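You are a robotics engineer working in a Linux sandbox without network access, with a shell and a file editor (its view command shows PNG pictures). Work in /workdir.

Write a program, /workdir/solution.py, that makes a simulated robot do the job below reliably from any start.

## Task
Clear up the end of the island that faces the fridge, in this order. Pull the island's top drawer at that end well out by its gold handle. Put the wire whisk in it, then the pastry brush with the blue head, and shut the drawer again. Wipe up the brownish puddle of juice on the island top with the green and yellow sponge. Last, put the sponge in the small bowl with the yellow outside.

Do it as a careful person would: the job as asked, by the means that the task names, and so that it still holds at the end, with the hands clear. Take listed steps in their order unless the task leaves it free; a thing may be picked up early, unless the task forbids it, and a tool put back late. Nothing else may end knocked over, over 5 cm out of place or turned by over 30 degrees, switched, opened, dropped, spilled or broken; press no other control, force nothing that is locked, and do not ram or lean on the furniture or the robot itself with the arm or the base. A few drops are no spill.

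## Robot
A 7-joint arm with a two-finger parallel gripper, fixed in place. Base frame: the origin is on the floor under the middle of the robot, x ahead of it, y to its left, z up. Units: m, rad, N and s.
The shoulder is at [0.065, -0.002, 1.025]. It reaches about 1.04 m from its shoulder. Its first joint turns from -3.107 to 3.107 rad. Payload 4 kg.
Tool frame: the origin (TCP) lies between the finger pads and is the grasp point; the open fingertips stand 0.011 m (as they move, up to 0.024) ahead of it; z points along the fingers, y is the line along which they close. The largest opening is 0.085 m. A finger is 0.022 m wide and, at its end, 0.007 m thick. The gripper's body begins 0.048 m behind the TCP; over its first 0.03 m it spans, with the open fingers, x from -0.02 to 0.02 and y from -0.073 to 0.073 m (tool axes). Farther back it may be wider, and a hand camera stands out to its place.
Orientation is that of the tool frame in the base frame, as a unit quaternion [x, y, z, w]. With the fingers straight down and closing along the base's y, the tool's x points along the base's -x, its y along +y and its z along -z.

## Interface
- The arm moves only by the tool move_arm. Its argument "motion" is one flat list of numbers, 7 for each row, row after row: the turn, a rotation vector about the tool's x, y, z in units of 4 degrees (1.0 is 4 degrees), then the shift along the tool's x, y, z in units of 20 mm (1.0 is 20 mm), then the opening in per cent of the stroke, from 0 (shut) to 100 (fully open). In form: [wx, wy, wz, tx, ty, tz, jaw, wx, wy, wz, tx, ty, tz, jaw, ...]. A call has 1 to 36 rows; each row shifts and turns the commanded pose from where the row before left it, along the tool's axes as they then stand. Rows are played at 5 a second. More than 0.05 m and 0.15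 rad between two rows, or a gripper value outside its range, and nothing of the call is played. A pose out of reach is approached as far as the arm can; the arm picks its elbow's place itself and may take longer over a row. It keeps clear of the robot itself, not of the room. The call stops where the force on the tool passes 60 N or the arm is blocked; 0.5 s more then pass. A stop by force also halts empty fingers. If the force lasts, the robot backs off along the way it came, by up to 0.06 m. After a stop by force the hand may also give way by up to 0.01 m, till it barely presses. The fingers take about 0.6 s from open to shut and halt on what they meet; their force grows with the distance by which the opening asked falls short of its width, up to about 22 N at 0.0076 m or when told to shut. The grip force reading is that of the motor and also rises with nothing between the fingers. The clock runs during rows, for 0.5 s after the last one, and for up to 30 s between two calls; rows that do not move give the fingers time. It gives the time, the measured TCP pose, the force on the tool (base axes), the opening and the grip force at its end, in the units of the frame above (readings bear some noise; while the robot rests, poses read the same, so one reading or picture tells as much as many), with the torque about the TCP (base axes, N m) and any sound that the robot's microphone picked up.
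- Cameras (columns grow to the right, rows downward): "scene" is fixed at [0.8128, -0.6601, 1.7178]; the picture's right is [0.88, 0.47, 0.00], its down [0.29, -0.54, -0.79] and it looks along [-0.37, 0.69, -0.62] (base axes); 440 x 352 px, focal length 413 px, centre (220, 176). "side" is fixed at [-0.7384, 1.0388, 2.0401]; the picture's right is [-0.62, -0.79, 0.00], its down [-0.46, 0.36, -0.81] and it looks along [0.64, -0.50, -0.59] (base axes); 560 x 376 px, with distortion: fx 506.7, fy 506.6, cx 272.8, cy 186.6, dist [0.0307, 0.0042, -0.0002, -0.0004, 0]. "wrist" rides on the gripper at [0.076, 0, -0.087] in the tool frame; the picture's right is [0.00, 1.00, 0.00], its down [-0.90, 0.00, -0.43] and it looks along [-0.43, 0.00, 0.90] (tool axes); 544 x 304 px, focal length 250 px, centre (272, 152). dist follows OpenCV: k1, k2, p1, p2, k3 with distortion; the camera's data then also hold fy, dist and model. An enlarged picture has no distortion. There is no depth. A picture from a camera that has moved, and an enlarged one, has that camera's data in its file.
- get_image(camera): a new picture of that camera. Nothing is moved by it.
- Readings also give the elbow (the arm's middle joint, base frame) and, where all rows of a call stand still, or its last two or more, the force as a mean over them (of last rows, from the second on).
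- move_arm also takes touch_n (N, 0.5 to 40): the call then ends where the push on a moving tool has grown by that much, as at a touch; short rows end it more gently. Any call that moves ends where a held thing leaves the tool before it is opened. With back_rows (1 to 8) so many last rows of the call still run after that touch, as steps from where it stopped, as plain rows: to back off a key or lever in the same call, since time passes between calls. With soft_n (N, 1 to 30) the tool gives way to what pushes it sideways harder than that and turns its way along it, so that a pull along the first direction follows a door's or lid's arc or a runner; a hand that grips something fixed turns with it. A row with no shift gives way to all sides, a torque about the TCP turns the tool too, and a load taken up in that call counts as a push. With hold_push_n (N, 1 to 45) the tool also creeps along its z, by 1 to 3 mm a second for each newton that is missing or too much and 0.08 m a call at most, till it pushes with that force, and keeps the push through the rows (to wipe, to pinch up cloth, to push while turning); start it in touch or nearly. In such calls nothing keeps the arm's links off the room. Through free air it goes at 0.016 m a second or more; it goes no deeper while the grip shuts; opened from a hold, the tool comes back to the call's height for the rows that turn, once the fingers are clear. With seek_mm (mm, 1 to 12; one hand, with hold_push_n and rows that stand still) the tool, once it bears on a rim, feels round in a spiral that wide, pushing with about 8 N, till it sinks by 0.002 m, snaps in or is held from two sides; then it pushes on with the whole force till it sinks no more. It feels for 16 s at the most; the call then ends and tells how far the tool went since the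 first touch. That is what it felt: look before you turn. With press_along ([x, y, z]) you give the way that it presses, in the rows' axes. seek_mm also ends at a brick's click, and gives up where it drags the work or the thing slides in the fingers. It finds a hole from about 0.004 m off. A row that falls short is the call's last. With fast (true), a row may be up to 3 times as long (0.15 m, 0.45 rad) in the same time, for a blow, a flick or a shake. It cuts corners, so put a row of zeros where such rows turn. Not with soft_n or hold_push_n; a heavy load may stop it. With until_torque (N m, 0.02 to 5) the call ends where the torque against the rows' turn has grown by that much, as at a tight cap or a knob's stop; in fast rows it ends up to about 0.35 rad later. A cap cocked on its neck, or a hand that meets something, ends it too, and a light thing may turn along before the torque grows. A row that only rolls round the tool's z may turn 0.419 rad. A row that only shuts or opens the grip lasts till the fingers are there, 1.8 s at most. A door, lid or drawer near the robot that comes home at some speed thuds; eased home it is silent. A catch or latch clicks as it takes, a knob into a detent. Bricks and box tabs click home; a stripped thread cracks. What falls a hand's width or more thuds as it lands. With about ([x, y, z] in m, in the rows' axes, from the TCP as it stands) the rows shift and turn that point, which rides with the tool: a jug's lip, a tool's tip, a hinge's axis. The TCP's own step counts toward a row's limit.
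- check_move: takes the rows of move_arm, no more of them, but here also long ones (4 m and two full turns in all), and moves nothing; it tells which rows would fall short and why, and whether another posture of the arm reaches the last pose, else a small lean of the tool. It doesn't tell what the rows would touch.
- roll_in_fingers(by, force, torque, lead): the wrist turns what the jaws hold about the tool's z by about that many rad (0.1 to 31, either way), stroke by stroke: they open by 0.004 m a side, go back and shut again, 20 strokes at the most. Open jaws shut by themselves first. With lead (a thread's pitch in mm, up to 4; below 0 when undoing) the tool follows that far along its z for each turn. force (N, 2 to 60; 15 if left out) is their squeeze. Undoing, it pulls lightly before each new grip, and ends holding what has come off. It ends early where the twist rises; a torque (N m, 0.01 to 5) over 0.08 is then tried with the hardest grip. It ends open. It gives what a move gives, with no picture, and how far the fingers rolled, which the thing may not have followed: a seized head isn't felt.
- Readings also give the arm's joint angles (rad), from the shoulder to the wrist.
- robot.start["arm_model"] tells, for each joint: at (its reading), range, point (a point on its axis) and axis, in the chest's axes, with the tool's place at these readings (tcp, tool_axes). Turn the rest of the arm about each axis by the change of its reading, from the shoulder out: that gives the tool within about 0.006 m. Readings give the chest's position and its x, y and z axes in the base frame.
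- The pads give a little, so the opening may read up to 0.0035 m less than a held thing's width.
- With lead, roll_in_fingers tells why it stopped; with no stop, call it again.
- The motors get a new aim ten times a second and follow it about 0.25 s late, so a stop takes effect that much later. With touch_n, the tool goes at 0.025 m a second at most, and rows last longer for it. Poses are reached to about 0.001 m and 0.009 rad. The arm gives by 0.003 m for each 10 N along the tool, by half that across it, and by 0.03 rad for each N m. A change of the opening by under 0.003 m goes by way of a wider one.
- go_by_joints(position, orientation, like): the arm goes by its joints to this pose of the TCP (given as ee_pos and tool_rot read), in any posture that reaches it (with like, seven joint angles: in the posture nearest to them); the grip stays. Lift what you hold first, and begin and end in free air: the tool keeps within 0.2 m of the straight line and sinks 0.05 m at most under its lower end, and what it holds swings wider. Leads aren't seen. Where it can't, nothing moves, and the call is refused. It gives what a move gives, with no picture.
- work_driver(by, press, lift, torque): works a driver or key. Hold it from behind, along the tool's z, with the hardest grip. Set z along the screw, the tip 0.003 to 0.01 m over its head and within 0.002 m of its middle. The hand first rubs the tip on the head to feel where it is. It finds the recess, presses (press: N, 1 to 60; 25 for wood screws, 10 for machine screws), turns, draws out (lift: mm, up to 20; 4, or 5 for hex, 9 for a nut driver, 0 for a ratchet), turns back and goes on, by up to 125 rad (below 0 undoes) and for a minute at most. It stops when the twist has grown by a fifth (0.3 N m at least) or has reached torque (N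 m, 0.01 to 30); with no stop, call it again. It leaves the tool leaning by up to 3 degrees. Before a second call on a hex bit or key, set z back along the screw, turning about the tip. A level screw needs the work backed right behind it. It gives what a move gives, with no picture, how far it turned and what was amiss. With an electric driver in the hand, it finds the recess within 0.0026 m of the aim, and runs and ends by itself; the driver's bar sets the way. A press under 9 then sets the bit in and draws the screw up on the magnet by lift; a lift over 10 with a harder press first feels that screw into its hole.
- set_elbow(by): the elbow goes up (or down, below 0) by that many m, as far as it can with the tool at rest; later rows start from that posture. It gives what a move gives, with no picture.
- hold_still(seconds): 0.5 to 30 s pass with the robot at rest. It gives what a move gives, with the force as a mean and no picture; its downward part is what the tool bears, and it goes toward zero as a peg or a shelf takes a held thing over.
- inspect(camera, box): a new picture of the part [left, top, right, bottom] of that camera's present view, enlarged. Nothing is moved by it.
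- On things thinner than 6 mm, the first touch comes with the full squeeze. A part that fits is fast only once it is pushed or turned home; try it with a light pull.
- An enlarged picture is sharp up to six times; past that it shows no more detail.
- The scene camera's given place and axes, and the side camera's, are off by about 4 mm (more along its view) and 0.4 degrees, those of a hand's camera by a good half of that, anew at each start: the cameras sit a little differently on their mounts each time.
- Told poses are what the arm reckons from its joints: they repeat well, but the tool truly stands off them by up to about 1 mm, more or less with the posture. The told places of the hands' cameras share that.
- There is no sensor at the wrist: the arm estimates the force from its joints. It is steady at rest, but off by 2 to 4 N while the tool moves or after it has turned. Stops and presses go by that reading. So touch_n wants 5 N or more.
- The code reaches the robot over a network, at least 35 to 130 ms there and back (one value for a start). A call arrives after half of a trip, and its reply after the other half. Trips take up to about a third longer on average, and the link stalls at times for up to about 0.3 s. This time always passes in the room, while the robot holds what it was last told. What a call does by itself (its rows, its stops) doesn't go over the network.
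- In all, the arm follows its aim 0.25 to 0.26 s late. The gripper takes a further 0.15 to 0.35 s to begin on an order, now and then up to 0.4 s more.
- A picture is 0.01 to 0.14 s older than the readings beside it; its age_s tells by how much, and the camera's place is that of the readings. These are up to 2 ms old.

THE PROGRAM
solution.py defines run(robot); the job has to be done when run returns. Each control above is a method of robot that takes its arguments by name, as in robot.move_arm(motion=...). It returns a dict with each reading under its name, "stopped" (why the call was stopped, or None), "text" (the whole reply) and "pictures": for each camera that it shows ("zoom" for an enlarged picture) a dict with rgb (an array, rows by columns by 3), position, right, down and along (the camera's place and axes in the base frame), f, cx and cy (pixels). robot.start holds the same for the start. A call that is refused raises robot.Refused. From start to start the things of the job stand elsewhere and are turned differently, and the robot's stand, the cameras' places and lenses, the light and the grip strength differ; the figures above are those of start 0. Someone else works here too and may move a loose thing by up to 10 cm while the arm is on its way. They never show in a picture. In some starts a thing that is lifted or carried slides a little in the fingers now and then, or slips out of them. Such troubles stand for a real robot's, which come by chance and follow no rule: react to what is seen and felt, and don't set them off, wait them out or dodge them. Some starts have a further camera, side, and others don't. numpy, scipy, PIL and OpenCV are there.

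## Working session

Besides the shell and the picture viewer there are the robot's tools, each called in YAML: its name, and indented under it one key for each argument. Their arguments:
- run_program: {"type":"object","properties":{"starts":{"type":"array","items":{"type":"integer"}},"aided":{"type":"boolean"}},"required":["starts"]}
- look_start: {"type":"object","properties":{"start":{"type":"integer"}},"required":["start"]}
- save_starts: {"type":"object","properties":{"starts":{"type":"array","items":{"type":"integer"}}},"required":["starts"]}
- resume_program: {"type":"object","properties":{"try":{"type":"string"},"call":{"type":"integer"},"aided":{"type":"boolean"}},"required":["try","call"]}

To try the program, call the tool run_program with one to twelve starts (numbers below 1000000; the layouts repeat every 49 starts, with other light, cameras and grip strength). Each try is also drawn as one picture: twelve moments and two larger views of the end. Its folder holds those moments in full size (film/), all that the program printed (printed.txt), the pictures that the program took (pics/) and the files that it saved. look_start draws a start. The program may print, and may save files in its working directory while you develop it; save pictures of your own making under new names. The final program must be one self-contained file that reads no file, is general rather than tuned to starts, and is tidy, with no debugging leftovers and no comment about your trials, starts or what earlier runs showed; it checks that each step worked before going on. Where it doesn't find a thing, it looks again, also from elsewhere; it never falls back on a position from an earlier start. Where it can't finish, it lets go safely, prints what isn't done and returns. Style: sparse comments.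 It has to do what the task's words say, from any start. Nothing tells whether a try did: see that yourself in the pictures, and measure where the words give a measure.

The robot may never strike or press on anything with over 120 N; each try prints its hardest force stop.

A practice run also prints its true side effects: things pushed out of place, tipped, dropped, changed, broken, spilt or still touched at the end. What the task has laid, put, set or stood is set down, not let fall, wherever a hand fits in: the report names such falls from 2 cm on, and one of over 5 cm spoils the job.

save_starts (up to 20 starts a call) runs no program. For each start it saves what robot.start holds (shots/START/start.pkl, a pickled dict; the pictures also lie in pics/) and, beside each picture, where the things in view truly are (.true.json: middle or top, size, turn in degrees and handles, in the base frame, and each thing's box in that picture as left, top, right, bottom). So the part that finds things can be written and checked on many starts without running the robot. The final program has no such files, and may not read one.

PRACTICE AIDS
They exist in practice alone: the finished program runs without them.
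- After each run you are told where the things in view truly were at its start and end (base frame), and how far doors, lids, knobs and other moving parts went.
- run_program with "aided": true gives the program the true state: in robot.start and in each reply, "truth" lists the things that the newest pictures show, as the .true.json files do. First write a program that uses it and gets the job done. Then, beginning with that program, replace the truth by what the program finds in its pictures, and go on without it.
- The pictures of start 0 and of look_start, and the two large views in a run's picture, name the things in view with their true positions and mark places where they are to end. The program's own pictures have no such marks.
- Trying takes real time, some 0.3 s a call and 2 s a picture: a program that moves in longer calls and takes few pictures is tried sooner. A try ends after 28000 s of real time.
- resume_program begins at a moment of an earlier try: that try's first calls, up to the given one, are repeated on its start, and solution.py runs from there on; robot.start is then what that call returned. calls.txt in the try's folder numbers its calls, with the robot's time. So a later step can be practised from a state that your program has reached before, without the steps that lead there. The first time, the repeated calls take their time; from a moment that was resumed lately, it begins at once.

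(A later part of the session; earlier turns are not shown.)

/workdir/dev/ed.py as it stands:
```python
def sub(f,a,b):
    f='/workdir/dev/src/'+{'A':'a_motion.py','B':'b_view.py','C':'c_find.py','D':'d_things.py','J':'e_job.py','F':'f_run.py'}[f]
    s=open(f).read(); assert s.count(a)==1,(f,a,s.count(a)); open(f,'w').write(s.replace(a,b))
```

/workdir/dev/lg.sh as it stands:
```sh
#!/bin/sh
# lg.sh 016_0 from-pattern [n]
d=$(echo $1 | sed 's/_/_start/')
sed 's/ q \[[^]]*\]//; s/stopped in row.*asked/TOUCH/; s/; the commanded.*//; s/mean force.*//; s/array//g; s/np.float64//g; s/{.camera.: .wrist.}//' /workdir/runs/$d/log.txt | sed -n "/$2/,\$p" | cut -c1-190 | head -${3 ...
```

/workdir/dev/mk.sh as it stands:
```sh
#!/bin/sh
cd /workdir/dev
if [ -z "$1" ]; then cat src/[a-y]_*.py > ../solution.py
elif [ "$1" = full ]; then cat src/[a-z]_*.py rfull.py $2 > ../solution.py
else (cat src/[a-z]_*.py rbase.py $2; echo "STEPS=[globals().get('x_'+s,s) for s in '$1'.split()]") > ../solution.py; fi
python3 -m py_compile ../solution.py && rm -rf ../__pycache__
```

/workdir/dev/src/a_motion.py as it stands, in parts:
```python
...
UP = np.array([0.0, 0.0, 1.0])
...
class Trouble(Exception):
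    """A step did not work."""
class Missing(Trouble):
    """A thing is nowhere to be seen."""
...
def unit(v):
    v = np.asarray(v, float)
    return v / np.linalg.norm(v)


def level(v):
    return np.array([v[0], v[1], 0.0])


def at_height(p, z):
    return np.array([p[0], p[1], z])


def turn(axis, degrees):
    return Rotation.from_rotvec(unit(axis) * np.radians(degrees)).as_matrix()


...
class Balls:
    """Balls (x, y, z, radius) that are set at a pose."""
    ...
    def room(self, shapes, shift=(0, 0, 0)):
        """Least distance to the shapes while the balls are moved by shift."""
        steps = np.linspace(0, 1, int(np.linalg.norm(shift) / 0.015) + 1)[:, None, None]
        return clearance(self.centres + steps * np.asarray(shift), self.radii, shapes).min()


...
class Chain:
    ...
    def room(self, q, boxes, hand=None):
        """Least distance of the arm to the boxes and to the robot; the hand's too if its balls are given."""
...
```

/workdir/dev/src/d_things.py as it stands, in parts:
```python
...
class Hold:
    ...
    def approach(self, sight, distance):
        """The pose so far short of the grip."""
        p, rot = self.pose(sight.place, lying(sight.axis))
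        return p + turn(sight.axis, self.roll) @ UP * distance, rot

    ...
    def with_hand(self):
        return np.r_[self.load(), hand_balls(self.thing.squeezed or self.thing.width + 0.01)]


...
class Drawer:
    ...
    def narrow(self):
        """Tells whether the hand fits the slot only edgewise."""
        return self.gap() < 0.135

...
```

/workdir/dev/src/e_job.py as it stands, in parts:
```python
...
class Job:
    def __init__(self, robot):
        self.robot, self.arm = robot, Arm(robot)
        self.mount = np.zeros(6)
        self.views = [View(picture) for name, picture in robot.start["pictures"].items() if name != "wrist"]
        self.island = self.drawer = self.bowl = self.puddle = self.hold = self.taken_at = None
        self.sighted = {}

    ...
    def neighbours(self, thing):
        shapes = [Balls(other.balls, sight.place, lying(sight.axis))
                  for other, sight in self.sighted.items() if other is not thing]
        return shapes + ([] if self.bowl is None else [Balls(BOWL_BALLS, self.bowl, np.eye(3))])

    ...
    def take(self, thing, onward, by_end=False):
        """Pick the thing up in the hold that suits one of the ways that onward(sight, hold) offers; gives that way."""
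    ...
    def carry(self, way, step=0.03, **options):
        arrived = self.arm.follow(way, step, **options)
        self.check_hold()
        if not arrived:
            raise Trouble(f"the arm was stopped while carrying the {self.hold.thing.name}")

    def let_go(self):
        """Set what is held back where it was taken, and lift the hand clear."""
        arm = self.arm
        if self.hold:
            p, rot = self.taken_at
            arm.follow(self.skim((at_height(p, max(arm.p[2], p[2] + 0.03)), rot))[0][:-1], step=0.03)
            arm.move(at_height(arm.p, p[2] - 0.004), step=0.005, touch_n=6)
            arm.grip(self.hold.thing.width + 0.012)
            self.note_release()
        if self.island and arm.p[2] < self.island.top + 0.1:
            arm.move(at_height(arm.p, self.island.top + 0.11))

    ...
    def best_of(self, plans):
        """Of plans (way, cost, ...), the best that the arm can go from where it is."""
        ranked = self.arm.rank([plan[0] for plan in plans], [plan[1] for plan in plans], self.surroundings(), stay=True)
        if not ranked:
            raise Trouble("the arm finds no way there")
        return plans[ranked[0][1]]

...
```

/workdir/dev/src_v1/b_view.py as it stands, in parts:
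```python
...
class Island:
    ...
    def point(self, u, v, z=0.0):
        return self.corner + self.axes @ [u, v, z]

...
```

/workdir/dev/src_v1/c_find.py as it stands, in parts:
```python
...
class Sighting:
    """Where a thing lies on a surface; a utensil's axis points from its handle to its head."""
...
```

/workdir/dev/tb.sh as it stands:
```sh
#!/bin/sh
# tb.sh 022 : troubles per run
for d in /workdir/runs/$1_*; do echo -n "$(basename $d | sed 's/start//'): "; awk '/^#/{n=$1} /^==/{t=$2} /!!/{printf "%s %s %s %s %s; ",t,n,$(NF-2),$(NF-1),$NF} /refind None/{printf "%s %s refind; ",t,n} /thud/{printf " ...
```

```bash
cd /workdir/dev; ./lg.sh 032_59 '== survey' 70 | cut -c1-150
```

```text
== survey
   > rank (16, 0.76) 0.1s
#1 2.4 move 8  [0.3377, 0.3707, 1.0998] F [-0.7, 1.4, -1.5] w 0.0853 0.0  
#2 4.3 go_b 0  [0.337, 0.3709, 1.1007] F [0.3, 0.5, -0.8] w 0.0853 0.0 dq 0.02 
#3 7.7 move 12  [0.0662, 0.58, 1.212] F [1.4, 2.3, -0.7] w 0.0853 0.1  
#4 9.5 go_b 0  [0.0667, 0.5791, 1.2131] F [0.8, 2.0, -0.1] w 0.0853 0.1 dq 0.00 
#5 get_image 
   > rank (28, 0.61) 0.1s
#6 13.8 move 14  [0.4197, 0.3849, 1.1955] F [1.2, 1.2, -0.5] w 0.0853 0.0  
#7 15.6 go_b 0  [0.4202, 0.3854, 1.1957] F [0.4, 1.8, 0.4] w 0.0853 0.0 dq 0.03 
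#8 19.4 move 16  [0.5093, -0.0347, 1.2233] F [0.3, 2.2, 0.5] w 0.0853 0.1  
#9 21.1 go_b 0  [0.508, -0.0341, 1.2224] F [0.5, 1.3, 0.5] w 0.0853 0.0 dq 0.05 
#10 25.0 move 16  [0.4561, 0.1847, 1.6255] F [3.7, 1.7, -0.4] w 0.0853 0.0  
#11 26.5 go_b 0  [0.4549, 0.1838, 1.6261] F [4.6, 0.9, -0.1] w 0.0853 0.1 dq 0.05 
#12 28.7 move 8  [0.3717, 0.298, 1.4044] F [1.6, 0.2, 1.2] w 0.0853 0.1  
#13 29.9 go_b 0  [0.3706, 0.2982, 1.4054] F [2.3, 0.6, 0.7] w 0.0853 0.0 dq 0.07 
#14 32.2 move 8  [0.207, 0.296, 1.2119] F [2.4, 2.3, 1.0] w 0.0853 0.1  
#15 33.6 go_b 0  [0.2069, 0.297, 1.2133] F [0.6, 1.8, 1.0] w 0.0853 0.0 dq 0.04 
#16 get_image 
   > rank (19, 0.89) 0.1s
#17 35.4 move 4  [0.2572, 0.3251, 1.2387] F [2.8, 0.8, 0.6] w 0.0853 0.0  
#18 37.4 go_b 0  [0.2569, 0.3255, 1.2392] F [2.1, 0.5, 1.9] w 0.0853 0.2 dq 0.05 
#19 38.9 move 4  [0.3175, 0.3473, 1.2593] F [2.7, 0.0, 0.6] w 0.0853 0.0  
#20 40.7 go_b 0  [0.3172, 0.3478, 1.2585] F [2.0, 0.1, 0.5] w 0.0853 0.0 dq 0.02 
#21 42.8 move 7  [0.307, 0.3488, 1.0927] F [2.8, 2.1, 0.7] w 0.0853 0.2  
#22 45.4 go_b 0  [0.3071, 0.3497, 1.0923] F [1.2, 2.8, 0.6] w 0.0853 0.0 dq 0.04 
#23 47.8 move 8  [0.0859, 0.3961, 1.2121] F [2.1, 0.5, -0.4] w 0.0853 0.0  
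#24 49.4 go_b 0  [0.0872, 0.3953, 1.213] F [0.4, 0.7, 0.3] w 0.0853 0.0 dq 0.02 
#25 get_image 
   > rank (1, 0.32) 0.0s
#26 56.2 move 8  [0.0714, 0.4721, 1.1296] F [0.4, 1.3, 1.0] w 0.0 22.8  
#27 58.2 move 7  [0.012, 0.5344, 1.0235] F [0.4, 1.7, -0.3] w 0.0 23.1  
#28 59.3 move 2  [0.0109, 0.5349, 0.9734] F [1.0, 2.3, 0.2] w 0.0 23.0  
#29 64.3 move 33 {'touch_n': 6} [0.0105, 0.5349, 0.934] F [-0.2, -1.4, 2.0] w 0.0 22.9  TOUCH
#30 65.7 move 3  [0.0114, 0.5351, 1.0236] F [-0.3, 1.0, -0.1] w 0.0 22.4  
   > rank (21, 0.17) 0.1s
#31 69.7 move 11  [0.2138, 0.6122, 1.2064] F [1.5, -1.0, 1.4] w 0.0853 0.0  
#32 get_image 
== open
   > rank (5, 0.37) 0.1s
#33 83.6 move 16  [0.3397, 0.4218, 1.0542] F [-1.5, 0.8, 0.3] w 0.0853 0.1  
#34 87.5 move 16  [0.3805, 0.2734, 1.015] F [-2.6, -0.3, 0.5] w 0.0853 0.1  
#35 89.7 move 8  [0.4027, 0.1977, 0.9471] F [-3.7, 0.5, -1.0] w 0.0853 0.0  
#36 get_image 
   > rank (6, 0.08) 0.1s
#37 91.7 move 5  [0.4125, 0.1464, 0.8825] F [-3.6, -0.3, -1.8] w 0.0853 0.1  
#38 92.8 go_b 0  [0.4117, 0.1471, 0.8817] F [-3.9, 0.1, -0.8] w 0.0853 0.0 dq 0.02 
#39 get_image 
   > rank (18, 0.52) 0.1s
#40 95.1 move 4  [0.3953, 0.2401, 0.8244] F [-6.0, -0.6, -1.6] w 0.0343 0.0  
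#41 96.2 move 2  [0.3806, 0.2793, 0.8079] F [-5.3, 0.8, -2.4] w 0.0343 0.1  
#42 98.2 move 7 {'touch_n': 8} [0.3687, 0.309, 0.7938] F [-0.3, -1.8, 0.6] w 0.0343 0.0  
#43 99.7 move 2  [0.3688, 0.3109, 0.7982] F [-0.8, 0.7, 7.9] w 0.0135 30.5  
#44 105.1 move 24 {'touch_n': 18} [0.3684, 0.1935, 0.798] F [2.9, 3.5, 8.4] w 0.0135 30.6  
#45 108.4 move 18 {'touch_n': 7} [0.3687, 0.1786, 0.7979] F [0.0, 1.0, -0.5] w 0.0135 31.1  TOUCH
#46 109.2 move 1  [0.3687, 0.1786, 0.7979] F [-0.6, -1.8, -0.3] w 0.0135 30.8  
#47 110.7 move 2  [0.3684, 0.1799, 0.7981] F [0.0, 0.3, -0.1] w 0.0341 0.0  
#48 111.7 move 2  [0.3857, 0.137, 0.8163] F [-0.3, -0.1, 0.1] w 0.0341 0.0  
   > rank (32, 0.38) 0.1s
#49 115.2 move 10  [0.5036, 0.1402, 0.8598] F [2.3, -0.6, 0.4] w 0.0853 0.1  
#50 116.5 go_b 0  [0.5038, 0.1404, 0.8587] F [1.4, -0.9, 1.1] w 0.0853 0.2 dq 0.01 
#51 120.4 move 16  [0.4537, 0.1986, 0.9802] F [4.3, 0.2, 3.3] w 0.0853 0.1  
#52 121.8 go_b 0  [0.453, 0.198, 0.9809] F [3.6, 1.1, 2.9] w 0.0853 0.1 dq 0.01 
#53 125.7 move 16  [0.3805, 0.2266, 1.08] F [4.5, -0.3, 2.9] w 0.0853 0.1  
#54 127.0 go_b 0  [0.38, 0.2275, 1.0796] F [4.5, -0.4, 3.0] w 0.0853 0.1 dq 0.03 
#55 get_image 
== whisk
   > rank (24, 0.41) 0.1s
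#56 130.0 move 10  [0.2765, 0.4726, 1.1214] F [4.3, -1.9, 1.7] w 0.0853 0.1  
#57 133.8 move 12  [0.0053, 0.6473, 1.1634] F [4.3, -1.9, 1.4] w 0.0853 0.0  
```

```bash
cd /workdir/dev; for r in 032_68 032_117; do echo "--- $r"; ./lg.sh $r '== brush' 900 | sed '/== shut/,$d' | grep -A2 -E "touch_n': 8}" | grep -v '^--' | cut -c1-150 | tail -24;  ./lg.sh $r '== brush' 900 | grep -A2 resting | grep rank | tr '\n' ' '; done
```

```text
--- 032_68
#79 221.1 move 9 {'touch_n': 8} [0.0843, 0.3459, 0.9395] F [0.2, -1.5, -0.7] w 0.0324 0.0  
   MOVED 80 pastry brush [0.138 0.397 0.916] by [ 3. -3.  0.] in tool [-65.  -4.  45.] 52.0
#80 222.7 move 2  [0.0828, 0.3468, 0.9427] F [-3.7, -0.8, 5.9] w 0.0 13.1  
#91 262.6 move 8 {'touch_n': 8} [0.0887, 0.3427, 0.9402] F [1.9, -0.2, -0.4] w 0.0324 0.1  
   MOVED 92 pastry brush [0.142 0.394 0.916] by [ 3. -3.  0.] in tool [-65.  -5.  45.] 53.0
#92 264.4 move 2  [0.0875, 0.3429, 0.9425] F [1.4, 0.0, 0.1] w 0.0 17.0  
#122 338.1 move 8 {'touch_n': 8} [0.11, 0.3243, 0.9425] F [1.6, -0.3, 0.9] w 0.0324 0.0  
#123 339.7 move 2  [0.1101, 0.3243, 0.9424] F [1.8, -0.6, 0.9] w 0.0 17.2  
#124 341.1 move 2  [0.1101, 0.3243, 0.9424] F [1.5, -0.5, 1.2] w 0.0321 0.1  
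#132 379.9 move 8 {'touch_n': 8} [0.0932, 0.3384, 0.9394] F [0.4, 0.1, -0.8] w 0.0324 0.1  
   MOVED 133 pastry brush [0.145 0.393 0.916] by [ 2. -1.  0.] in tool [-66.  -3.  46.] 55.0
#133 381.6 move 2  [0.0918, 0.3394, 0.9427] F [-1.1, 0.4, -1.2] w 0.0 16.6  
#144 423.7 move 9 {'touch_n': 8} [0.0997, 0.3355, 0.9402] F [1.4, 1.0, 0.3] w 0.0324 0.0  
   MOVED 145 pastry brush [0.148 0.391 0.917] by [ 2. -1.  1.] in tool [-64.  -3.  44.] 57.0
#145 425.3 move 2  [0.0987, 0.3367, 0.9424] F [-1.9, 1.2, 6.6] w 0.0 12.5  
#155 469.3 move 9 {'touch_n': 8} [0.1035, 0.3323, 0.9397] F [1.2, -1.2, 0.2] w 0.0324 0.0  
   MOVED 156 pastry brush [0.15  0.39  0.923] by [ 2. -1.  8.] in tool [-67.  -3.  36.] 60.0
#156 471.0 move 2  [0.1034, 0.3324, 0.9413] F [-3.0, -1.3, 5.2] w 0.0 13.3  
#180 540.6 move 9 {'touch_n': 8} [0.1302, 0.3156, 0.9416] F [-0.4, 1.7, -0.1] w 0.0324 0.0  
#181 542.2 move 2  [0.1303, 0.3156, 0.9416] F [-0.2, 1.1, 0.4] w 0.0 16.4  
#182 543.8 move 2  [0.1303, 0.3156, 0.9417] F [-0.6, 0.6, 0.7] w 0.0321 0.1  
#195 594.0 move 8 {'touch_n': 8} [0.1143, 0.3221, 0.9358] F [1.3, -0.8, -1.4] w 0.0465 0.0  
#196 595.6 move 2  [0.1142, 0.3221, 0.936] F [0.7, -0.6, 0.2] w 0.0177 23.3  
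   MOVED 197 pastry brush [0.153 0.388 0.945] by [ 2. -2. 29.] in tool [-59.  -0.  54.] 61.0
   > rank (63, 0.81) 0.1s    > rank (32, 5.34) 0.2s    > rank (61, 0.9) 0.1s    > rank (50, 5.18) 0.3s    > rank (57, 0.86) 0.1s    > rank (52, 5.19) 0.2s    > rank (52, 0.98) 0.1s    > rank (14, 6.92) 0.1s    > rank (57, 0.93) 0.1s    > rank (43, 5.2) 0.2s    > rank (62, 0.9) 0.1s    > rank (47, 5.19) 0.3s    > rank (58, 0.88) 0.1s    > rank (47, 5.24) 0.2s    > rank (53, 1.24) 0.1s    > rank (22, 6.18) 0.2s    > rank (55, 1.42) 0.1s    > rank (32, 6.04) 0.2s    > rank (48, 0.41) 0.1s    > rank (115, 0.93) 1.0s --- 032_117
#163 418.1 move 8 {'touch_n': 8} [0.0873, 0.3457, 0.9397] F [0.4, 1.4, 2.1] w 0.0325 0.1  
   MOVED 164 pastry brush [0.137 0.398 0.919] by [ 2. -2.  3.] in tool [-63.  -4.  42.] 53.0
#164 419.7 move 2  [0.0861, 0.3463, 0.9427] F [-1.6, 1.1, 6.9] w 0.0088 22.5  
#181 477.8 move 9 {'touch_n': 8} [0.09, 0.3456, 0.9397] F [-0.8, 0.4, -0.9] w 0.0325 0.1  
   MOVED 182 pastry brush [0.138 0.398 0.918] by [ 2. -1.  2.] in tool [-62.  -3.  43.] 55.0
#182 479.1 move 2  [0.089, 0.3463, 0.943] F [-1.9, -0.4, 8.3] w 0.0075 21.9  
#192 517.4 move 8 {'touch_n': 8} [0.0946, 0.3428, 0.9395] F [0.3, -0.3, -0.1] w 0.0325 0.0  
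   MOVED 193 pastry brush [0.142 0.396 0.916] by [ 3. -2.  0.] in tool [-62.  -3.  45.] 57.0
#193 518.7 move 2  [0.0938, 0.3431, 0.9429] F [-2.1, -0.1, 4.1] w 0.0 12.4  
#203 560.8 move 8 {'touch_n': 8} [0.0897, 0.3414, 0.9424] F [-0.7, 1.0, -0.2] w 0.0325 0.0  
#204 562.1 move 2  [0.0898, 0.3414, 0.9424] F [-0.9, 1.0, -0.6] w 0.0 16.9  
#205 563.5 move 2  [0.09, 0.3418, 0.9426] F [-0.9, 1.0, -0.5] w 0.032 0.0  
#233 637.8 move 8 {'touch_n': 8} [0.0914, 0.3421, 0.9424] F [-0.5, 1.4, 2.7] w 0.0325 0.3  
#234 639.4 move 2  [0.0914, 0.342, 0.9424] F [-0.4, 0.1, 0.3] w 0.0 16.5  
#235 640.7 move 2  [0.0914, 0.342, 0.9424] F [-0.4, 0.1, 0.5] w 0.032 0.1  
#251 693.4 move 8 {'touch_n': 8} [0.0923, 0.3407, 0.9423] F [-0.1, -1.1, 0.5] w 0.032 0.0  
#252 694.8 move 2  [0.0923, 0.3408, 0.9423] F [-0.6, -0.7, -0.7] w 0.0 18.4  
#253 696.3 move 2  [0.0923, 0.3408, 0.9423] F [-0.6, -0.8, -0.5] w 0.032 0.1  
#263 731.6 move 8 {'touch_n': 8} [0.094, 0.3412, 0.9422] F [0.8, -0.4, 1.5] w 0.032 0.0  
#264 732.9 move 2  [0.0939, 0.3407, 0.9422] F [-0.1, -0.7, -1.4] w 0.0 18.2  
#265 734.5 move 2  [0.0939, 0.3407, 0.9423] F [-0.3, -0.6, -1.3] w 0.032 0.1  
#275 774.4 move 8 {'touch_n': 8} [0.107, 0.3285, 0.9368] F [-0.9, -1.2, 1.4] w 0.0463 0.0  
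#276 775.7 move 2  [0.1077, 0.3289, 0.9363] F [-0.8, -0.7, 0.1] w 0.0177 22.5  
   MOVED 277 pastry brush [0.145 0.395 0.946] by [ 0.  0. 30.] in tool [-57.   2.  54.] 60.0
   > rank (60, 0.96) 0.1s    > rank (10, 5.7) 0.2s    > rank (64, 0.75) 0.1s    > rank (40, 5.61) 0.3s    > rank (67, 0.75) 0.1s    > rank (39, 5.57) 0.3s    > rank (62, 1.0) 0.1s    > rank (27, 5.36) 0.2s    > rank (58, 0.95) 0.1s    > rank (24, 5.32) 0.2s    > rank (59, 0.87) 0.2s    > rank (30, 5.24) 0.2s    > rank (59, 0.74) 0.2s    > rank (27, 5.24) 0.3s    > rank (61, 0.79) 0.1s    > rank (36, 5.46) 0.4s    > rank (56, 1.01) 0.2s    > rank (16, 6.43) 0.3s    > rank (55, 1.03) 0.1s    > rank (31, 5.36) 0.2s    > rank (61, 0.77) 0.1s    > rank (43, 5.58) 0.2s    > rank (59, 0.82) 0.1s    > rank (42, 6.29) 0.3s    > rank (51, 0.3) 0.1s    > rank (137, 0.66) 1.0s 
```

```bash
cd /workdir/dev; cp -r src src_v2; cat > e6.py <<'E'
from ed import sub
sub('A','''class Missing(Trouble):
    """A thing is nowhere to be seen."""
''','''class Missing(Trouble):
    """A thing is nowhere to be seen."""


class NoWay(Trouble):
    """The arm can go none of the ways."""
''')
sub('A','''        raise Trouble("the arm finds no way there")''','''        raise NoWay("the arm finds no way there")''')
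sub('J','''            raise Trouble("the arm finds no way there")''','''            raise NoWay("the arm finds no way there")''')
sub('J','''                way, _, stand = self.best_of(plans)
            except Trouble:''','''                way, _, stand = self.best_of(plans)
            except NoWay:''')
sub('D','''    for flip, pitch, roll in itertools.product((1, -1), (-28, -14, 0, 14, 28, 42), (0, 14, -14, 28, -28, 40, -40)):
''','''    rolls = (0, 14, -14) if by_end else (0, 14, -14, 28, -28, 40, -40)
    for flip, pitch, roll in itertools.product((1, -1), (-28, -14, 0, 14, 28, 42), rolls):
''')
sub('J','''        way = self.take(thing, self.ways_into_drawer, by_end=self.drawer.narrow())
''','''        try:
            way = self.take(thing, self.ways_into_drawer, by_end=self.drawer.narrow())
        except NoWay:
            self.rearrange(thing)
            raise
''')
sub('J','''    def lay_in_drawer(self, thing):
''','''    def rearrange(self, thing):
        """Lay the thing down again, turned and a little farther in, so that it can be taken another way."""
        def ways(sight, hold):
            place = at_height(sight.place + 0.03 * unit(self.island.point(0.3, 0.3) - sight.place), self.island.top)
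            for yaw in (-30, 30):
                goal = Sighting(place, turn(UP, yaw) @ unit(level(sight.axis)))
                way = [hold.approach(sight, 0.03), hold.approach(goal, 0.03), hold.approach(goal, 0)]
                yield way, 100 * max(0, 0.03 - Balls(hold.with_hand(), *way[-1]).room(self.neighbours(thing)))

        lift, _, self.home_of_load = self.take(thing, ways)
        self.carry([lift], step=0.015)
        self.let_go()

    def lay_in_drawer(self, thing):
''')
sub('J','(down - 0.008 * UP, rot)','(down - 0.02 * UP, rot)')
E
python3 e6.py; sed -i 's/self\.taken_at/self.set_down_at/g; s/self\.home_of_load/self.set_down_at/' src/e_job.py; sed -i 's/"""Set what is held back where it was taken, and lift the hand clear."""/"""Set what is held back on the top, and lift the hand clear."""/' src/e_job.py; grep -n set_down_at src/e_job.py; awk 'length>120{print FILENAME":"FNR}' src/[a-y]_*.py; ./mk.sh full
```

```text
10:        self.island = self.drawer = self.bowl = self.puddle = self.hold = self.set_down_at = None
256:                    self.hold, self.set_down_at = hold, (arm.p, arm.rot)
290:            p, rot = self.set_down_at
354:        lift, _, self.set_down_at = self.take(thing, ways)
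```

run_program:
  starts: [215,264,198,206,247,255]
  aided: true

```text
start 215: the program ran to its end; ended at 518 s after 247 calls; force stops 0; side effects: whisk was let fall 2 cm into its place; picture: runs/033_start215/film.png
truly, at the start (base frame, m): left top drawer middle [0.468, 0.554, 0.766], slid to 0.0 (shut 0.0, open 0.46); whisk middle [0.12, 0.77, 0.937], turned 90.0 degrees; pastry brush middle [0.132, 0.402, 0.916], turned 48.0 degrees; sponge middle [0.17, 0.56, 0.926]; cereal bowl middle [0.347, 0.792, 0.944], turned -116.0 degrees
truly, at the end (base frame, m): left top drawer middle [0.468, 0.554, 0.766], slid to 0.0 (shut 0.0, open 0.46); whisk middle [0.359, 0.532, 0.769], turned 85.0 degrees; pastry brush middle [0.277, 0.499, 0.748], turned 73.0 degrees; sponge middle [0.349, 0.796, 0.951]; cereal bowl middle [0.347, 0.792, 0.944], turned -117.0 degrees; lemon middle [0.55, 0.92, 0.938], turned 0.0 degrees; serving bowl middle [0.22, 1.05, 0.96], turned 0.0 degrees; apple middle [0.187, 1.041, 0.955], turned 0.0 degrees; water jug middle [0.47, 1.05, 1.015], turned -60.0 degrees; orange middle [0.253, 1.071, 0.956], turned 39.0 degrees; kitchen scale middle [0.67, 0.77, 0.919], turned 0.0 degrees
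truly, parts that move: left top drawer slides from 0 (shut) to 460 (open) mm: 0 at the start, 0 to 132.5 on the way, 0 at the end; kitchen scale tare button slides from 0 (shut) to 2 (open) mm: -0 at the start, -0 to -0 on the way, -0 at the end; left pantry door turns from 0 (shut) to 95 (open) degrees: 0 at the start, 0 to 0 on the way, 0 at the end; right pantry door turns from 0 (shut) to 105 (open) degrees: 0 at the start, 0 to 0 on the way, 0 at the end
19 23 47 116 9 21 12 All done.

start 264: the program ran to its end; ended at 642 s after 283 calls; force stops 0; side effects: none; picture: runs/033_start264/film.png
truly, at the start (base frame, m): left top drawer middle [0.468, 0.554, 0.766], slid to 0.0 (shut 0.0, open 0.46); whisk middle [0.12, 0.77, 0.937], turned 90.0 degrees; pastry brush middle [0.132, 0.402, 0.916], turned 48.0 degrees; sponge middle [0.17, 0.56, 0.926]; cereal bowl middle [0.347, 0.792, 0.944], turned -116.0 degrees
truly, at the end (base frame, m): left top drawer middle [0.468, 0.554, 0.766], slid to 0.0 (shut 0.0, open 0.46); whisk middle [0.369, 0.544, 0.767], turned 71.0 degrees; pastry brush middle [0.322, 0.508, 0.747], turned 76.0 degrees; sponge middle [0.348, 0.796, 0.951]; cereal bowl middle [0.347, 0.792, 0.944], turned -116.0 degrees; lemon middle [0.55, 0.92, 0.938], turned 0.0 degrees; serving bowl middle [0.22, 1.05, 0.96], turned 0.0 degrees; apple middle [0.187, 1.041, 0.955], turned 0.0 degrees; water jug middle [0.47, 1.05, 1.015], turned -60.0 degrees; orange middle [0.253, 1.071, 0.956], turned 39.0 degrees; kitchen scale middle [0.67, 0.77, 0.919], turned 0.0 degrees
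truly, parts that move: left top drawer slides from 0 (shut) to 460 (open) mm: 0 at the start, 0 to 132.5 on the way, 0 at the end; kitchen scale tare button slides from 0 (shut) to 2 (open) mm: -0 at the start, -0 to -0 on the way, -0 at the end; right pantry door turns from 0 (shut) to 105 (open) degrees: 0 at the start, 0 to 0 on the way, 0 at the end; left pantry door turns from 0 (shut) to 95 (open) degrees: 0 at the start, 0 to 0 on the way, 0 at the end
15 23 39 166 9 21 10 All done.

start 198: the program ran to its end; ended at 278 s after 113 calls; force stops 0; side effects: none; picture: runs/033_start198/film.png
truly, at the start (base frame, m): left top drawer middle [0.468, 0.554, 0.766], slid to 0.0 (shut 0.0, open 0.46); whisk middle [0.136, 0.741, 0.937], turned 71.0 degrees; pastry brush middle [0.291, 0.414, 0.916], turned 92.0 degrees; sponge middle [0.154, 0.508, 0.926]; cereal bowl middle [0.392, 0.76, 0.944], turned -173.0 degrees
truly, at the end (base frame, m): left top drawer middle [0.468, 0.554, 0.766], slid to 0.0 (shut 0.0, open 0.46); whisk middle [0.431, 0.522, 0.769], turned 71.0 degrees; pastry brush middle [0.347, 0.492, 0.748], turned 96.0 degrees; sponge middle [0.395, 0.762, 0.951]; cereal bowl middle [0.392, 0.76, 0.944], turned -173.0 degrees; lemon middle [0.55, 0.92, 0.938], turned 0.0 degrees; kitchen scale middle [0.67, 0.77, 0.919], turned 0.0 degrees; water jug middle [0.47, 1.05, 1.015], turned -60.0 degrees; kitchen scale tare button middle [0.725, 0.684, 0.929], slid to -0.0 (shut 0.0, open 0.002); serving bowl middle [0.22, 1.05, 0.96], turned 0.0 degrees; apple middle [0.187, 1.041, 0.955], turned 0.0 degrees
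truly, parts that move: left top drawer slides from 0 (shut) to 460 (open) mm: 0 at the start, 0 to 132.5 on the way, 0 at the end; kitchen scale tare button slides from 0 (shut) to 2 (open) mm: -0 at the start, -0 to -0 on the way, -0 at the end; right pantry door turns from 0 (shut) to 105 (open) degrees: 0 at the start, 0 to 0 on the way, 0 at the end; left pantry door turns from 0 (shut) to 95 (open) degrees: 0 at the start, 0 to 0 on the way, 0 at the end; dial turns from 0 (shut) to 355 (open) degrees: 0 at the start, 0 to 0 on the way, 0 at the end
14 21 22 19 9 18 10 All done.

start 206: the program ran to its end; ended at 330 s after 136 calls; force stops 0; side effects: none; picture: runs/033_start206/film.png
truly, at the start (base frame, m): left top drawer middle [0.368, 0.554, 0.766], slid to 0.0 (shut 0.0, open 0.46); whisk middle [0.003, 0.696, 0.937], turned 74.0 degrees; pastry brush middle [0.149, 0.457, 0.916], turned -178.0 degrees; sponge middle [0.025, 0.386, 0.926]; cereal bowl middle [0.18, 0.785, 0.944], turned -107.0 degrees
truly, at the end (base frame, m): left top drawer middle [0.368, 0.554, 0.766], slid to 0.0 (shut 0.0, open 0.46); whisk middle [0.273, 0.532, 0.769], turned 74.0 degrees; pastry brush middle [0.377, 0.49, 0.748], turned 101.0 degrees; sponge middle [0.182, 0.789, 0.951]; cereal bowl middle [0.18, 0.785, 0.944], turned -107.0 degrees; apple middle [0.087, 1.041, 0.955], turned 0.0 degrees; serving bowl middle [0.12, 1.05, 0.96], turned 0.0 degrees; lemon middle [0.45, 0.92, 0.938], turned 0.0 degrees; orange middle [0.153, 1.071, 0.956], turned 39.0 degrees; water jug middle [0.37, 1.05, 1.015], turned -60.0 degrees
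truly, parts that move: left top drawer slides from 0 (shut) to 460 (open) mm: 0 at the start, 0 to 132.5 on the way, 0 at the end; kitchen scale tare button slides from 0 (shut) to 2 (open) mm: -0 at the start, -0 to -0 on the way, -0 at the end; right pantry door turns from 0 (shut) to 105 (open) degrees: 0 at the start, 0 to 0 on the way, 0 at the end; left pantry door turns from 0 (shut) to 95 (open) degrees: 0 at the start, 0 to 0 on the way, 0 at the end
28 23 24 21 10 21 9 All done.

start 247: the program ran to its end; ended at 275 s after 110 calls; force stops 0; side effects: whisk was let fall 2 cm into its place; picture: runs/033_start247/film.png
truly, at the start (base frame, m): left top drawer middle [0.468, 0.554, 0.766], slid to 0.0 (shut 0.0, open 0.46); whisk middle [0.136, 0.741, 0.937], turned 71.0 degrees; pastry brush middle [0.291, 0.414, 0.916], turned 92.0 degrees; sponge middle [0.154, 0.508, 0.926]; cereal bowl middle [0.392, 0.76, 0.944], turned -173.0 degrees
truly, at the end (base frame, m): left top drawer middle [0.468, 0.554, 0.766], slid to 0.0 (shut 0.0, open 0.46); whisk middle [0.406, 0.532, 0.769], turned 86.0 degrees; pastry brush middle [0.356, 0.493, 0.748], turned 92.0 degrees; sponge middle [0.393, 0.763, 0.951]; cereal bowl middle [0.392, 0.76, 0.944], turned -173.0 degrees; lemon middle [0.55, 0.92, 0.938], turned 0.0 degrees; kitchen scale middle [0.67, 0.77, 0.919], turned 0.0 degrees; water jug middle [0.47, 1.05, 1.015], turned -60.0 degrees; kitchen scale tare button middle [0.725, 0.684, 0.929], slid to -0.0 (shut 0.0, open 0.002); serving bowl middle [0.22, 1.05, 0.96], turned 0.0 degrees; apple middle [0.187, 1.041, 0.955], turned 0.0 degrees
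truly, parts that move: left top drawer slides from 0 (shut) to 460 (open) mm: 0 at the start, 0 to 132.5 on the way, 0 at the end; kitchen scale tare button slides from 0 (shut) to 2 (open) mm: -0 at the start, -0 to -0 on the way, -0 at the end; left pantry door turns from 0 (shut) to 95 (open) degrees: 0 at the start, 0 to 0 on the way, 0 at the end; right pantry door turns from 0 (shut) to 105 (open) degrees: 0 at the start, 0 to 0 on the way, 0 at the end; dial turns from 0 (shut) to 355 (open) degrees: 0 at the start, 0 to 0 on the way, 0 at the end
14 20 22 17 10 17 10 All done.

start 255: the program ran to its end; ended at 374 s after 163 calls; force stops 0; side effects: whisk was let fall 3 cm into its place; picture: runs/033_start255/film.png
truly, at the start (base frame, m): left top drawer middle [0.368, 0.554, 0.766], slid to 0.0 (shut 0.0, open 0.46); whisk middle [0.003, 0.696, 0.937], turned 74.0 degrees; pastry brush middle [0.149, 0.457, 0.916], turned -178.0 degrees; sponge middle [0.025, 0.386, 0.926]; cereal bowl middle [0.18, 0.785, 0.944], turned -107.0 degrees
truly, at the end (base frame, m): left top drawer middle [0.368, 0.554, 0.766], slid to 0.0 (shut 0.0, open 0.46); whisk middle [0.21, 0.527, 0.769], turned 87.0 degrees; pastry brush middle [0.337, 0.494, 0.748], turned 97.0 degrees; sponge middle [0.179, 0.785, 0.95]; cereal bowl middle [0.18, 0.785, 0.944], turned -107.0 degrees; apple middle [0.087, 1.041, 0.955], turned 0.0 degrees; serving bowl middle [0.12, 1.05, 0.96], turned 0.0 degrees; lemon middle [0.45, 0.92, 0.938], turned 0.0 degrees; orange middle [0.153, 1.071, 0.956], turned 39.0 degrees; water jug middle [0.37, 1.05, 1.015], turned -60.0 degrees
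truly, parts that move: left top drawer slides from 0 (shut) to 460 (open) mm: 0 at the start, 0 to 132.5 on the way, 0 at the end; kitchen scale tare button slides from 0 (shut) to 2 (open) mm: -0 at the start, -0 to -0 on the way, -0 at the end; right pantry door turns from 0 (shut) to 105 (open) degrees: 0 at the start, 0 to 0 on the way, 0 at the end; left pantry door turns from 0 (shut) to 95 (open) degrees: 0 at the start, 0 to 0 on the way, 0 at the end
47 24 23 19 9 32 9 All done.
```

```bash
cd /workdir/dev; ./tb.sh 033; ./lg.sh 033_264 '== brush' 900 | sed '/== shut/,$d' | grep -E "locate|!!|MOVED|touch_n|refind" | cut -c1-150; echo; ./lg.sh 033_255 '== whisk' 400 | grep -B1 -A5 "touch_n': 7}" | sed -n '1,10p' | cut -c1-170;  ./lg.sh 033_247 '== whisk' 400 | grep -B1 -A5 "touch_n': 7}" | sed -n '1,10p' | cut -c1-170
```

```text
033_198: 
033_206: 
033_215: whisk #53 whisk slipped out; whisk #56 refind; whisk #56 refind; whisk #56 refind; whisk #56 refind; whisk #56 refind; whisk #61 refind; whisk #61 refind; whisk #61 refind; whisk #61 refind; whisk #61 refind; whisk #64 refind; whisk #64 refind; whisk #64 refind; whisk #64 refind; whisk #64 refind; whisk #66 refind; whisk #66 ref
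033_247: 
033_255: whisk #92 refind; whisk #92 refind; whisk #92 refind; whisk #92 refind; whisk #92 refind; 
033_264: whisk #44 refind; brush #95 brush slipped out; brush #176 not be gripped; brush #206 no way there; 
   > locate (([0.1296, 0.4029, 0.906 ]), ([0.6464, 0.763 , 0.    ]), 0.91) 0.4s
   > refind (([0.1318, 0.4009, 0.906 ]), ([0.67  , 0.7424, 0.    ]), 0.72) 0.1s
#84 196.7 move 8 {'touch_n': 8} [0.0794, 0.353, 0.9395] F [0.2, -2.6, 2.4] w 0.0319 0.0  TOUCH
   > locate (([0.1319, 0.4017, 0.906 ]), ([0.6931, 0.7208, 0.    ]), 1.23) 0.4s
   > refind (([0.1319, 0.4016, 0.906 ]), ([0.6684, 0.7438, 0.    ]), 0.71) 0.1s
#93 221.8 move 8 {'touch_n': 8} [0.0788, 0.3541, 0.9391] F [-0.5, 0.0, 6.8] w 0.0329 0.6  
   MOVED 95 pastry brush [0.131 0.404 0.931] by [-1.  2. 14.] in tool [-61.  -4.  50.] 46.0
   !! Trouble the brush slipped out
   MOVED 96 pastry brush [0.127 0.396 0.915] by [ -4.  -8. -16.] in tool [-37.  10. 114.] 38.0
   > locate (([0.1255, 0.3966, 0.906 ]), ([0.7705, 0.6374, 0.    ]), 1.32) 0.4s
   > refind (([0.1268, 0.395 , 0.906 ]), ([0.7892, 0.6141, 0.    ]), 0.71) 0.1s
#105 250.2 move 8 {'touch_n': 8} [0.0612, 0.3528, 0.9402] F [1.3, 1.1, 0.8] w 0.0319 0.1  TOUCH
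   > locate (([0.1246, 0.3965, 0.906 ]), ([0.77  , 0.6381, 0.    ]), 1.32) 1.4s
   > refind (([0.1254, 0.3954, 0.906 ]), ([0.7779, 0.6284, 0.    ]), 0.71) 0.1s
#129 303.9 move 9 {'touch_n': 8} [0.0651, 0.356, 0.9395] F [-1.6, -1.0, 0.9] w 0.0325 0.1  TOUCH
   > locate (([0.1249, 0.3972, 0.906 ]), ([0.7697, 0.6384, 0.    ]), 1.31) 0.4s
   > refind (([0.1273, 0.394 , 0.906 ]), ([0.7985, 0.602 , 0.    ]), 0.7) 0.1s
#142 333.9 move 8 {'touch_n': 8} [0.0608, 0.3539, 0.9402] F [0.0, -2.2, 1.6] w 0.0325 0.1  TOUCH
   > locate (([0.1261, 0.3956, 0.906 ]), ([0.7843, 0.6204, 0.    ]), 1.35) 0.6s
   > refind (([0.1266, 0.3949, 0.906 ]), ([0.7876, 0.6161, 0.    ]), 0.72) 0.1s
#151 359.0 move 8 {'touch_n': 8} [0.0604, 0.3525, 0.9402] F [1.8, 0.8, 0.9] w 0.0325 0.0  TOUCH
   > locate (([0.1255, 0.397 , 0.906 ]), ([0.7726, 0.6349, 0.    ]), 1.3) 1.7s
   > refind (([0.1267, 0.3955, 0.906 ]), ([0.7902, 0.6129, 0.    ]), 0.72) 0.1s
#175 411.1 move 8 {'touch_n': 8} [0.0603, 0.3536, 0.94] F [-2.0, -1.2, 0.1] w 0.0319 0.0  TOUCH
   !! Trouble the brush could not be gripped
   > locate (([0.1262, 0.3964, 0.906 ]), ([0.803, 0.596, 0.   ]), 1.35) 0.8s
   > refind (([0.1274, 0.3947, 0.906 ]), ([0.7934, 0.6087, 0.    ]), 0.72) 0.1s
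#199 456.6 move 8 {'touch_n': 8} [0.062, 0.3538, 0.9399] F [1.3, -1.2, 1.4] w 0.0319 0.1  TOUCH
   > locate (([0.1253, 0.3939, 0.906 ]), ([0.8136, 0.5814, 0.    ]), 1.19) 1.0s
   !! NoWay the arm finds no way there
   > locate (([0.1269, 0.3967, 0.906 ]), ([0.7943, 0.6075, 0.    ]), 1.36) 0.5s
   > refind (([0.1272, 0.3964, 0.906 ]), ([0.7914, 0.6113, 0.    ]), 0.79) 0.1s
#216 497.9 move 8 {'touch_n': 8} [0.1268, 0.3962, 0.9317] F [-1.4, 0.6, 2.2] w 0.046 0.0  
   MOVED 218 pastry brush [0.128 0.397 0.94 ] by [ 1.  0. 25.] in tool [-1.  0. 19.] 37.0
   MOVED 219 pastry brush [0.147 0.419 0.942] by [19. 22.  2.] in tool [-0.  0. 19.] 7.0
   MOVED 220 pastry brush [0.147 0.419 0.915] by [  0.   0. -27.] in tool [-0.  0. 19.] 7.0
#220 504.4 move 7 {'touch_n': 6} [0.1468, 0.4185, 0.9342] F [3.1, 1.5, 2.1] w 0.0203 24.6  TOUCH
   > locate (([0.1371, 0.4166, 0.906 ]), ([0.9974, 0.0723, 0.    ]), 0.84) 0.5s
   > refind (([0.1369, 0.4179, 0.906 ]), ([0.9927, 0.121 , 0.    ]), 0.7) 0.0s
#231 531.7 move 8 {'touch_n': 8} [0.0621, 0.4091, 0.9343] F [0.6, 0.4, 3.6] w 0.0464 0.1  
   MOVED 233 pastry brush [0.149 0.424 0.936] by [ 2.  4. 21.] in tool [-67.   1.  60.] 8.0
   MOVED 234 pastry brush [0.397 0.283 0.948] by [ 248. -141.   12.] in tool [-67.   1.  59.] 0.0
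   MOVED 235 whisk [0.368 0.412 0.767] by [-23.  19.  -2.] in tool [-122.  -35.  114.] 71.0
   MOVED 235 pastry brush [0.325 0.363 0.823] by [ -72.   80. -125.] in tool [-68.   0.  58.] 75.0
#235 545.6 move 36 {'touch_n': 7} [0.3102, 0.2894, 0.8713] F [3.4, 4.1, 2.0] w 0.0177 24.6  
   MOVED 236 pastry brush [0.324 0.376 0.762] by [ -1.  13. -61.] in tool [-71.   1.  49.] 77.0
#236 550.3 move 20 {'touch_n': 7} [0.3105, 0.2957, 0.7913] F [0.2, 1.3, 0.3] w 0.0181 24.9  TOUCH
   MOVED 237 pastry brush [0.322 0.376 0.747] by [ -2.   0. -15.] in tool [-67.  -1.  63.] 76.0
   > refind (([0.3191, 0.3629, 0.7424]), ([0.2226, 0.9749, 0.    ]), 0.54) 0.0s

   MOVED 84 whisk [0.288 0.346 0.844] by [ -31.   62. -178.] in tool [-104.    1.   27.] 38.0
#84 200.4 move 36 {'touch_n': 7} [0.2097, 0.2826, 0.882] F [1.7, -0.7, -1.1] w 0.0205 32.4  
   MOVED 85 whisk [0.212 0.394 0.801] by [-76.  48. -43.] in tool [-104.    0.   20.] 88.0
#85 205.9 move 25 {'touch_n': 7} [0.2096, 0.2936, 0.8355] F [-1.1, 2.2, 3.2] w 0.0205 33.0  TOUCH
   MOVED 86 whisk [0.21  0.394 0.769] by [ -2.   0. -32.] in tool [-109.    2.   51.] 87.0
#86 207.1 move 2  [0.2099, 0.2932, 0.8356] F [-1.9, 2.3, 0.4] w 0.0302 0.0  
#87 211.9 move 21  [0.2088, 0.2844, 1.0213] F [0.0, 0.9, 0.3] w 0.0302 0.1  
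   > rank (35, 0.15) 0.1s
#88 214.2 move 8  [0.2315, 0.2372, 1.0256] F [0.2, 0.0, -2.5] w 0.085 0.0  
--
   MOVED 48 whisk [0.484 0.35  0.841] by [ -31.   65. -178.] in tool [85.  1. 76.] 37.0
#48 123.0 move 36 {'touch_n': 7} [0.4002, 0.2838, 0.8801] F [-0.1, 0.6, -0.5] w 0.0209 19.7  
   MOVED 49 whisk [0.408 0.406 0.789] by [-76.  56. -52.] in tool [86.  1. 71.] 85.0
#49 129.0 move 30 {'touch_n': 7} [0.4003, 0.2971, 0.8137] F [-0.9, -2.2, 0.9] w 0.0209 19.8  TOUCH
   MOVED 50 whisk [0.406 0.4   0.769] by [ -2.  -6. -20.] in tool [71. -0. 87.] 86.0
#50 130.3 move 2  [0.4001, 0.2971, 0.814] F [-1.3, -1.8, 2.5] w 0.0299 0.1  
#51 135.1 move 21  [0.4009, 0.2842, 1.0204] F [-0.4, 0.2, 1.0] w 0.0299 0.0  
   > rank (32, 0.45) 0.1s
#52 137.9 move 11  [0.3361, 0.1569, 0.9775] F [0.3, -1.5, 0.2] w 0.0853 0.1  
--
```

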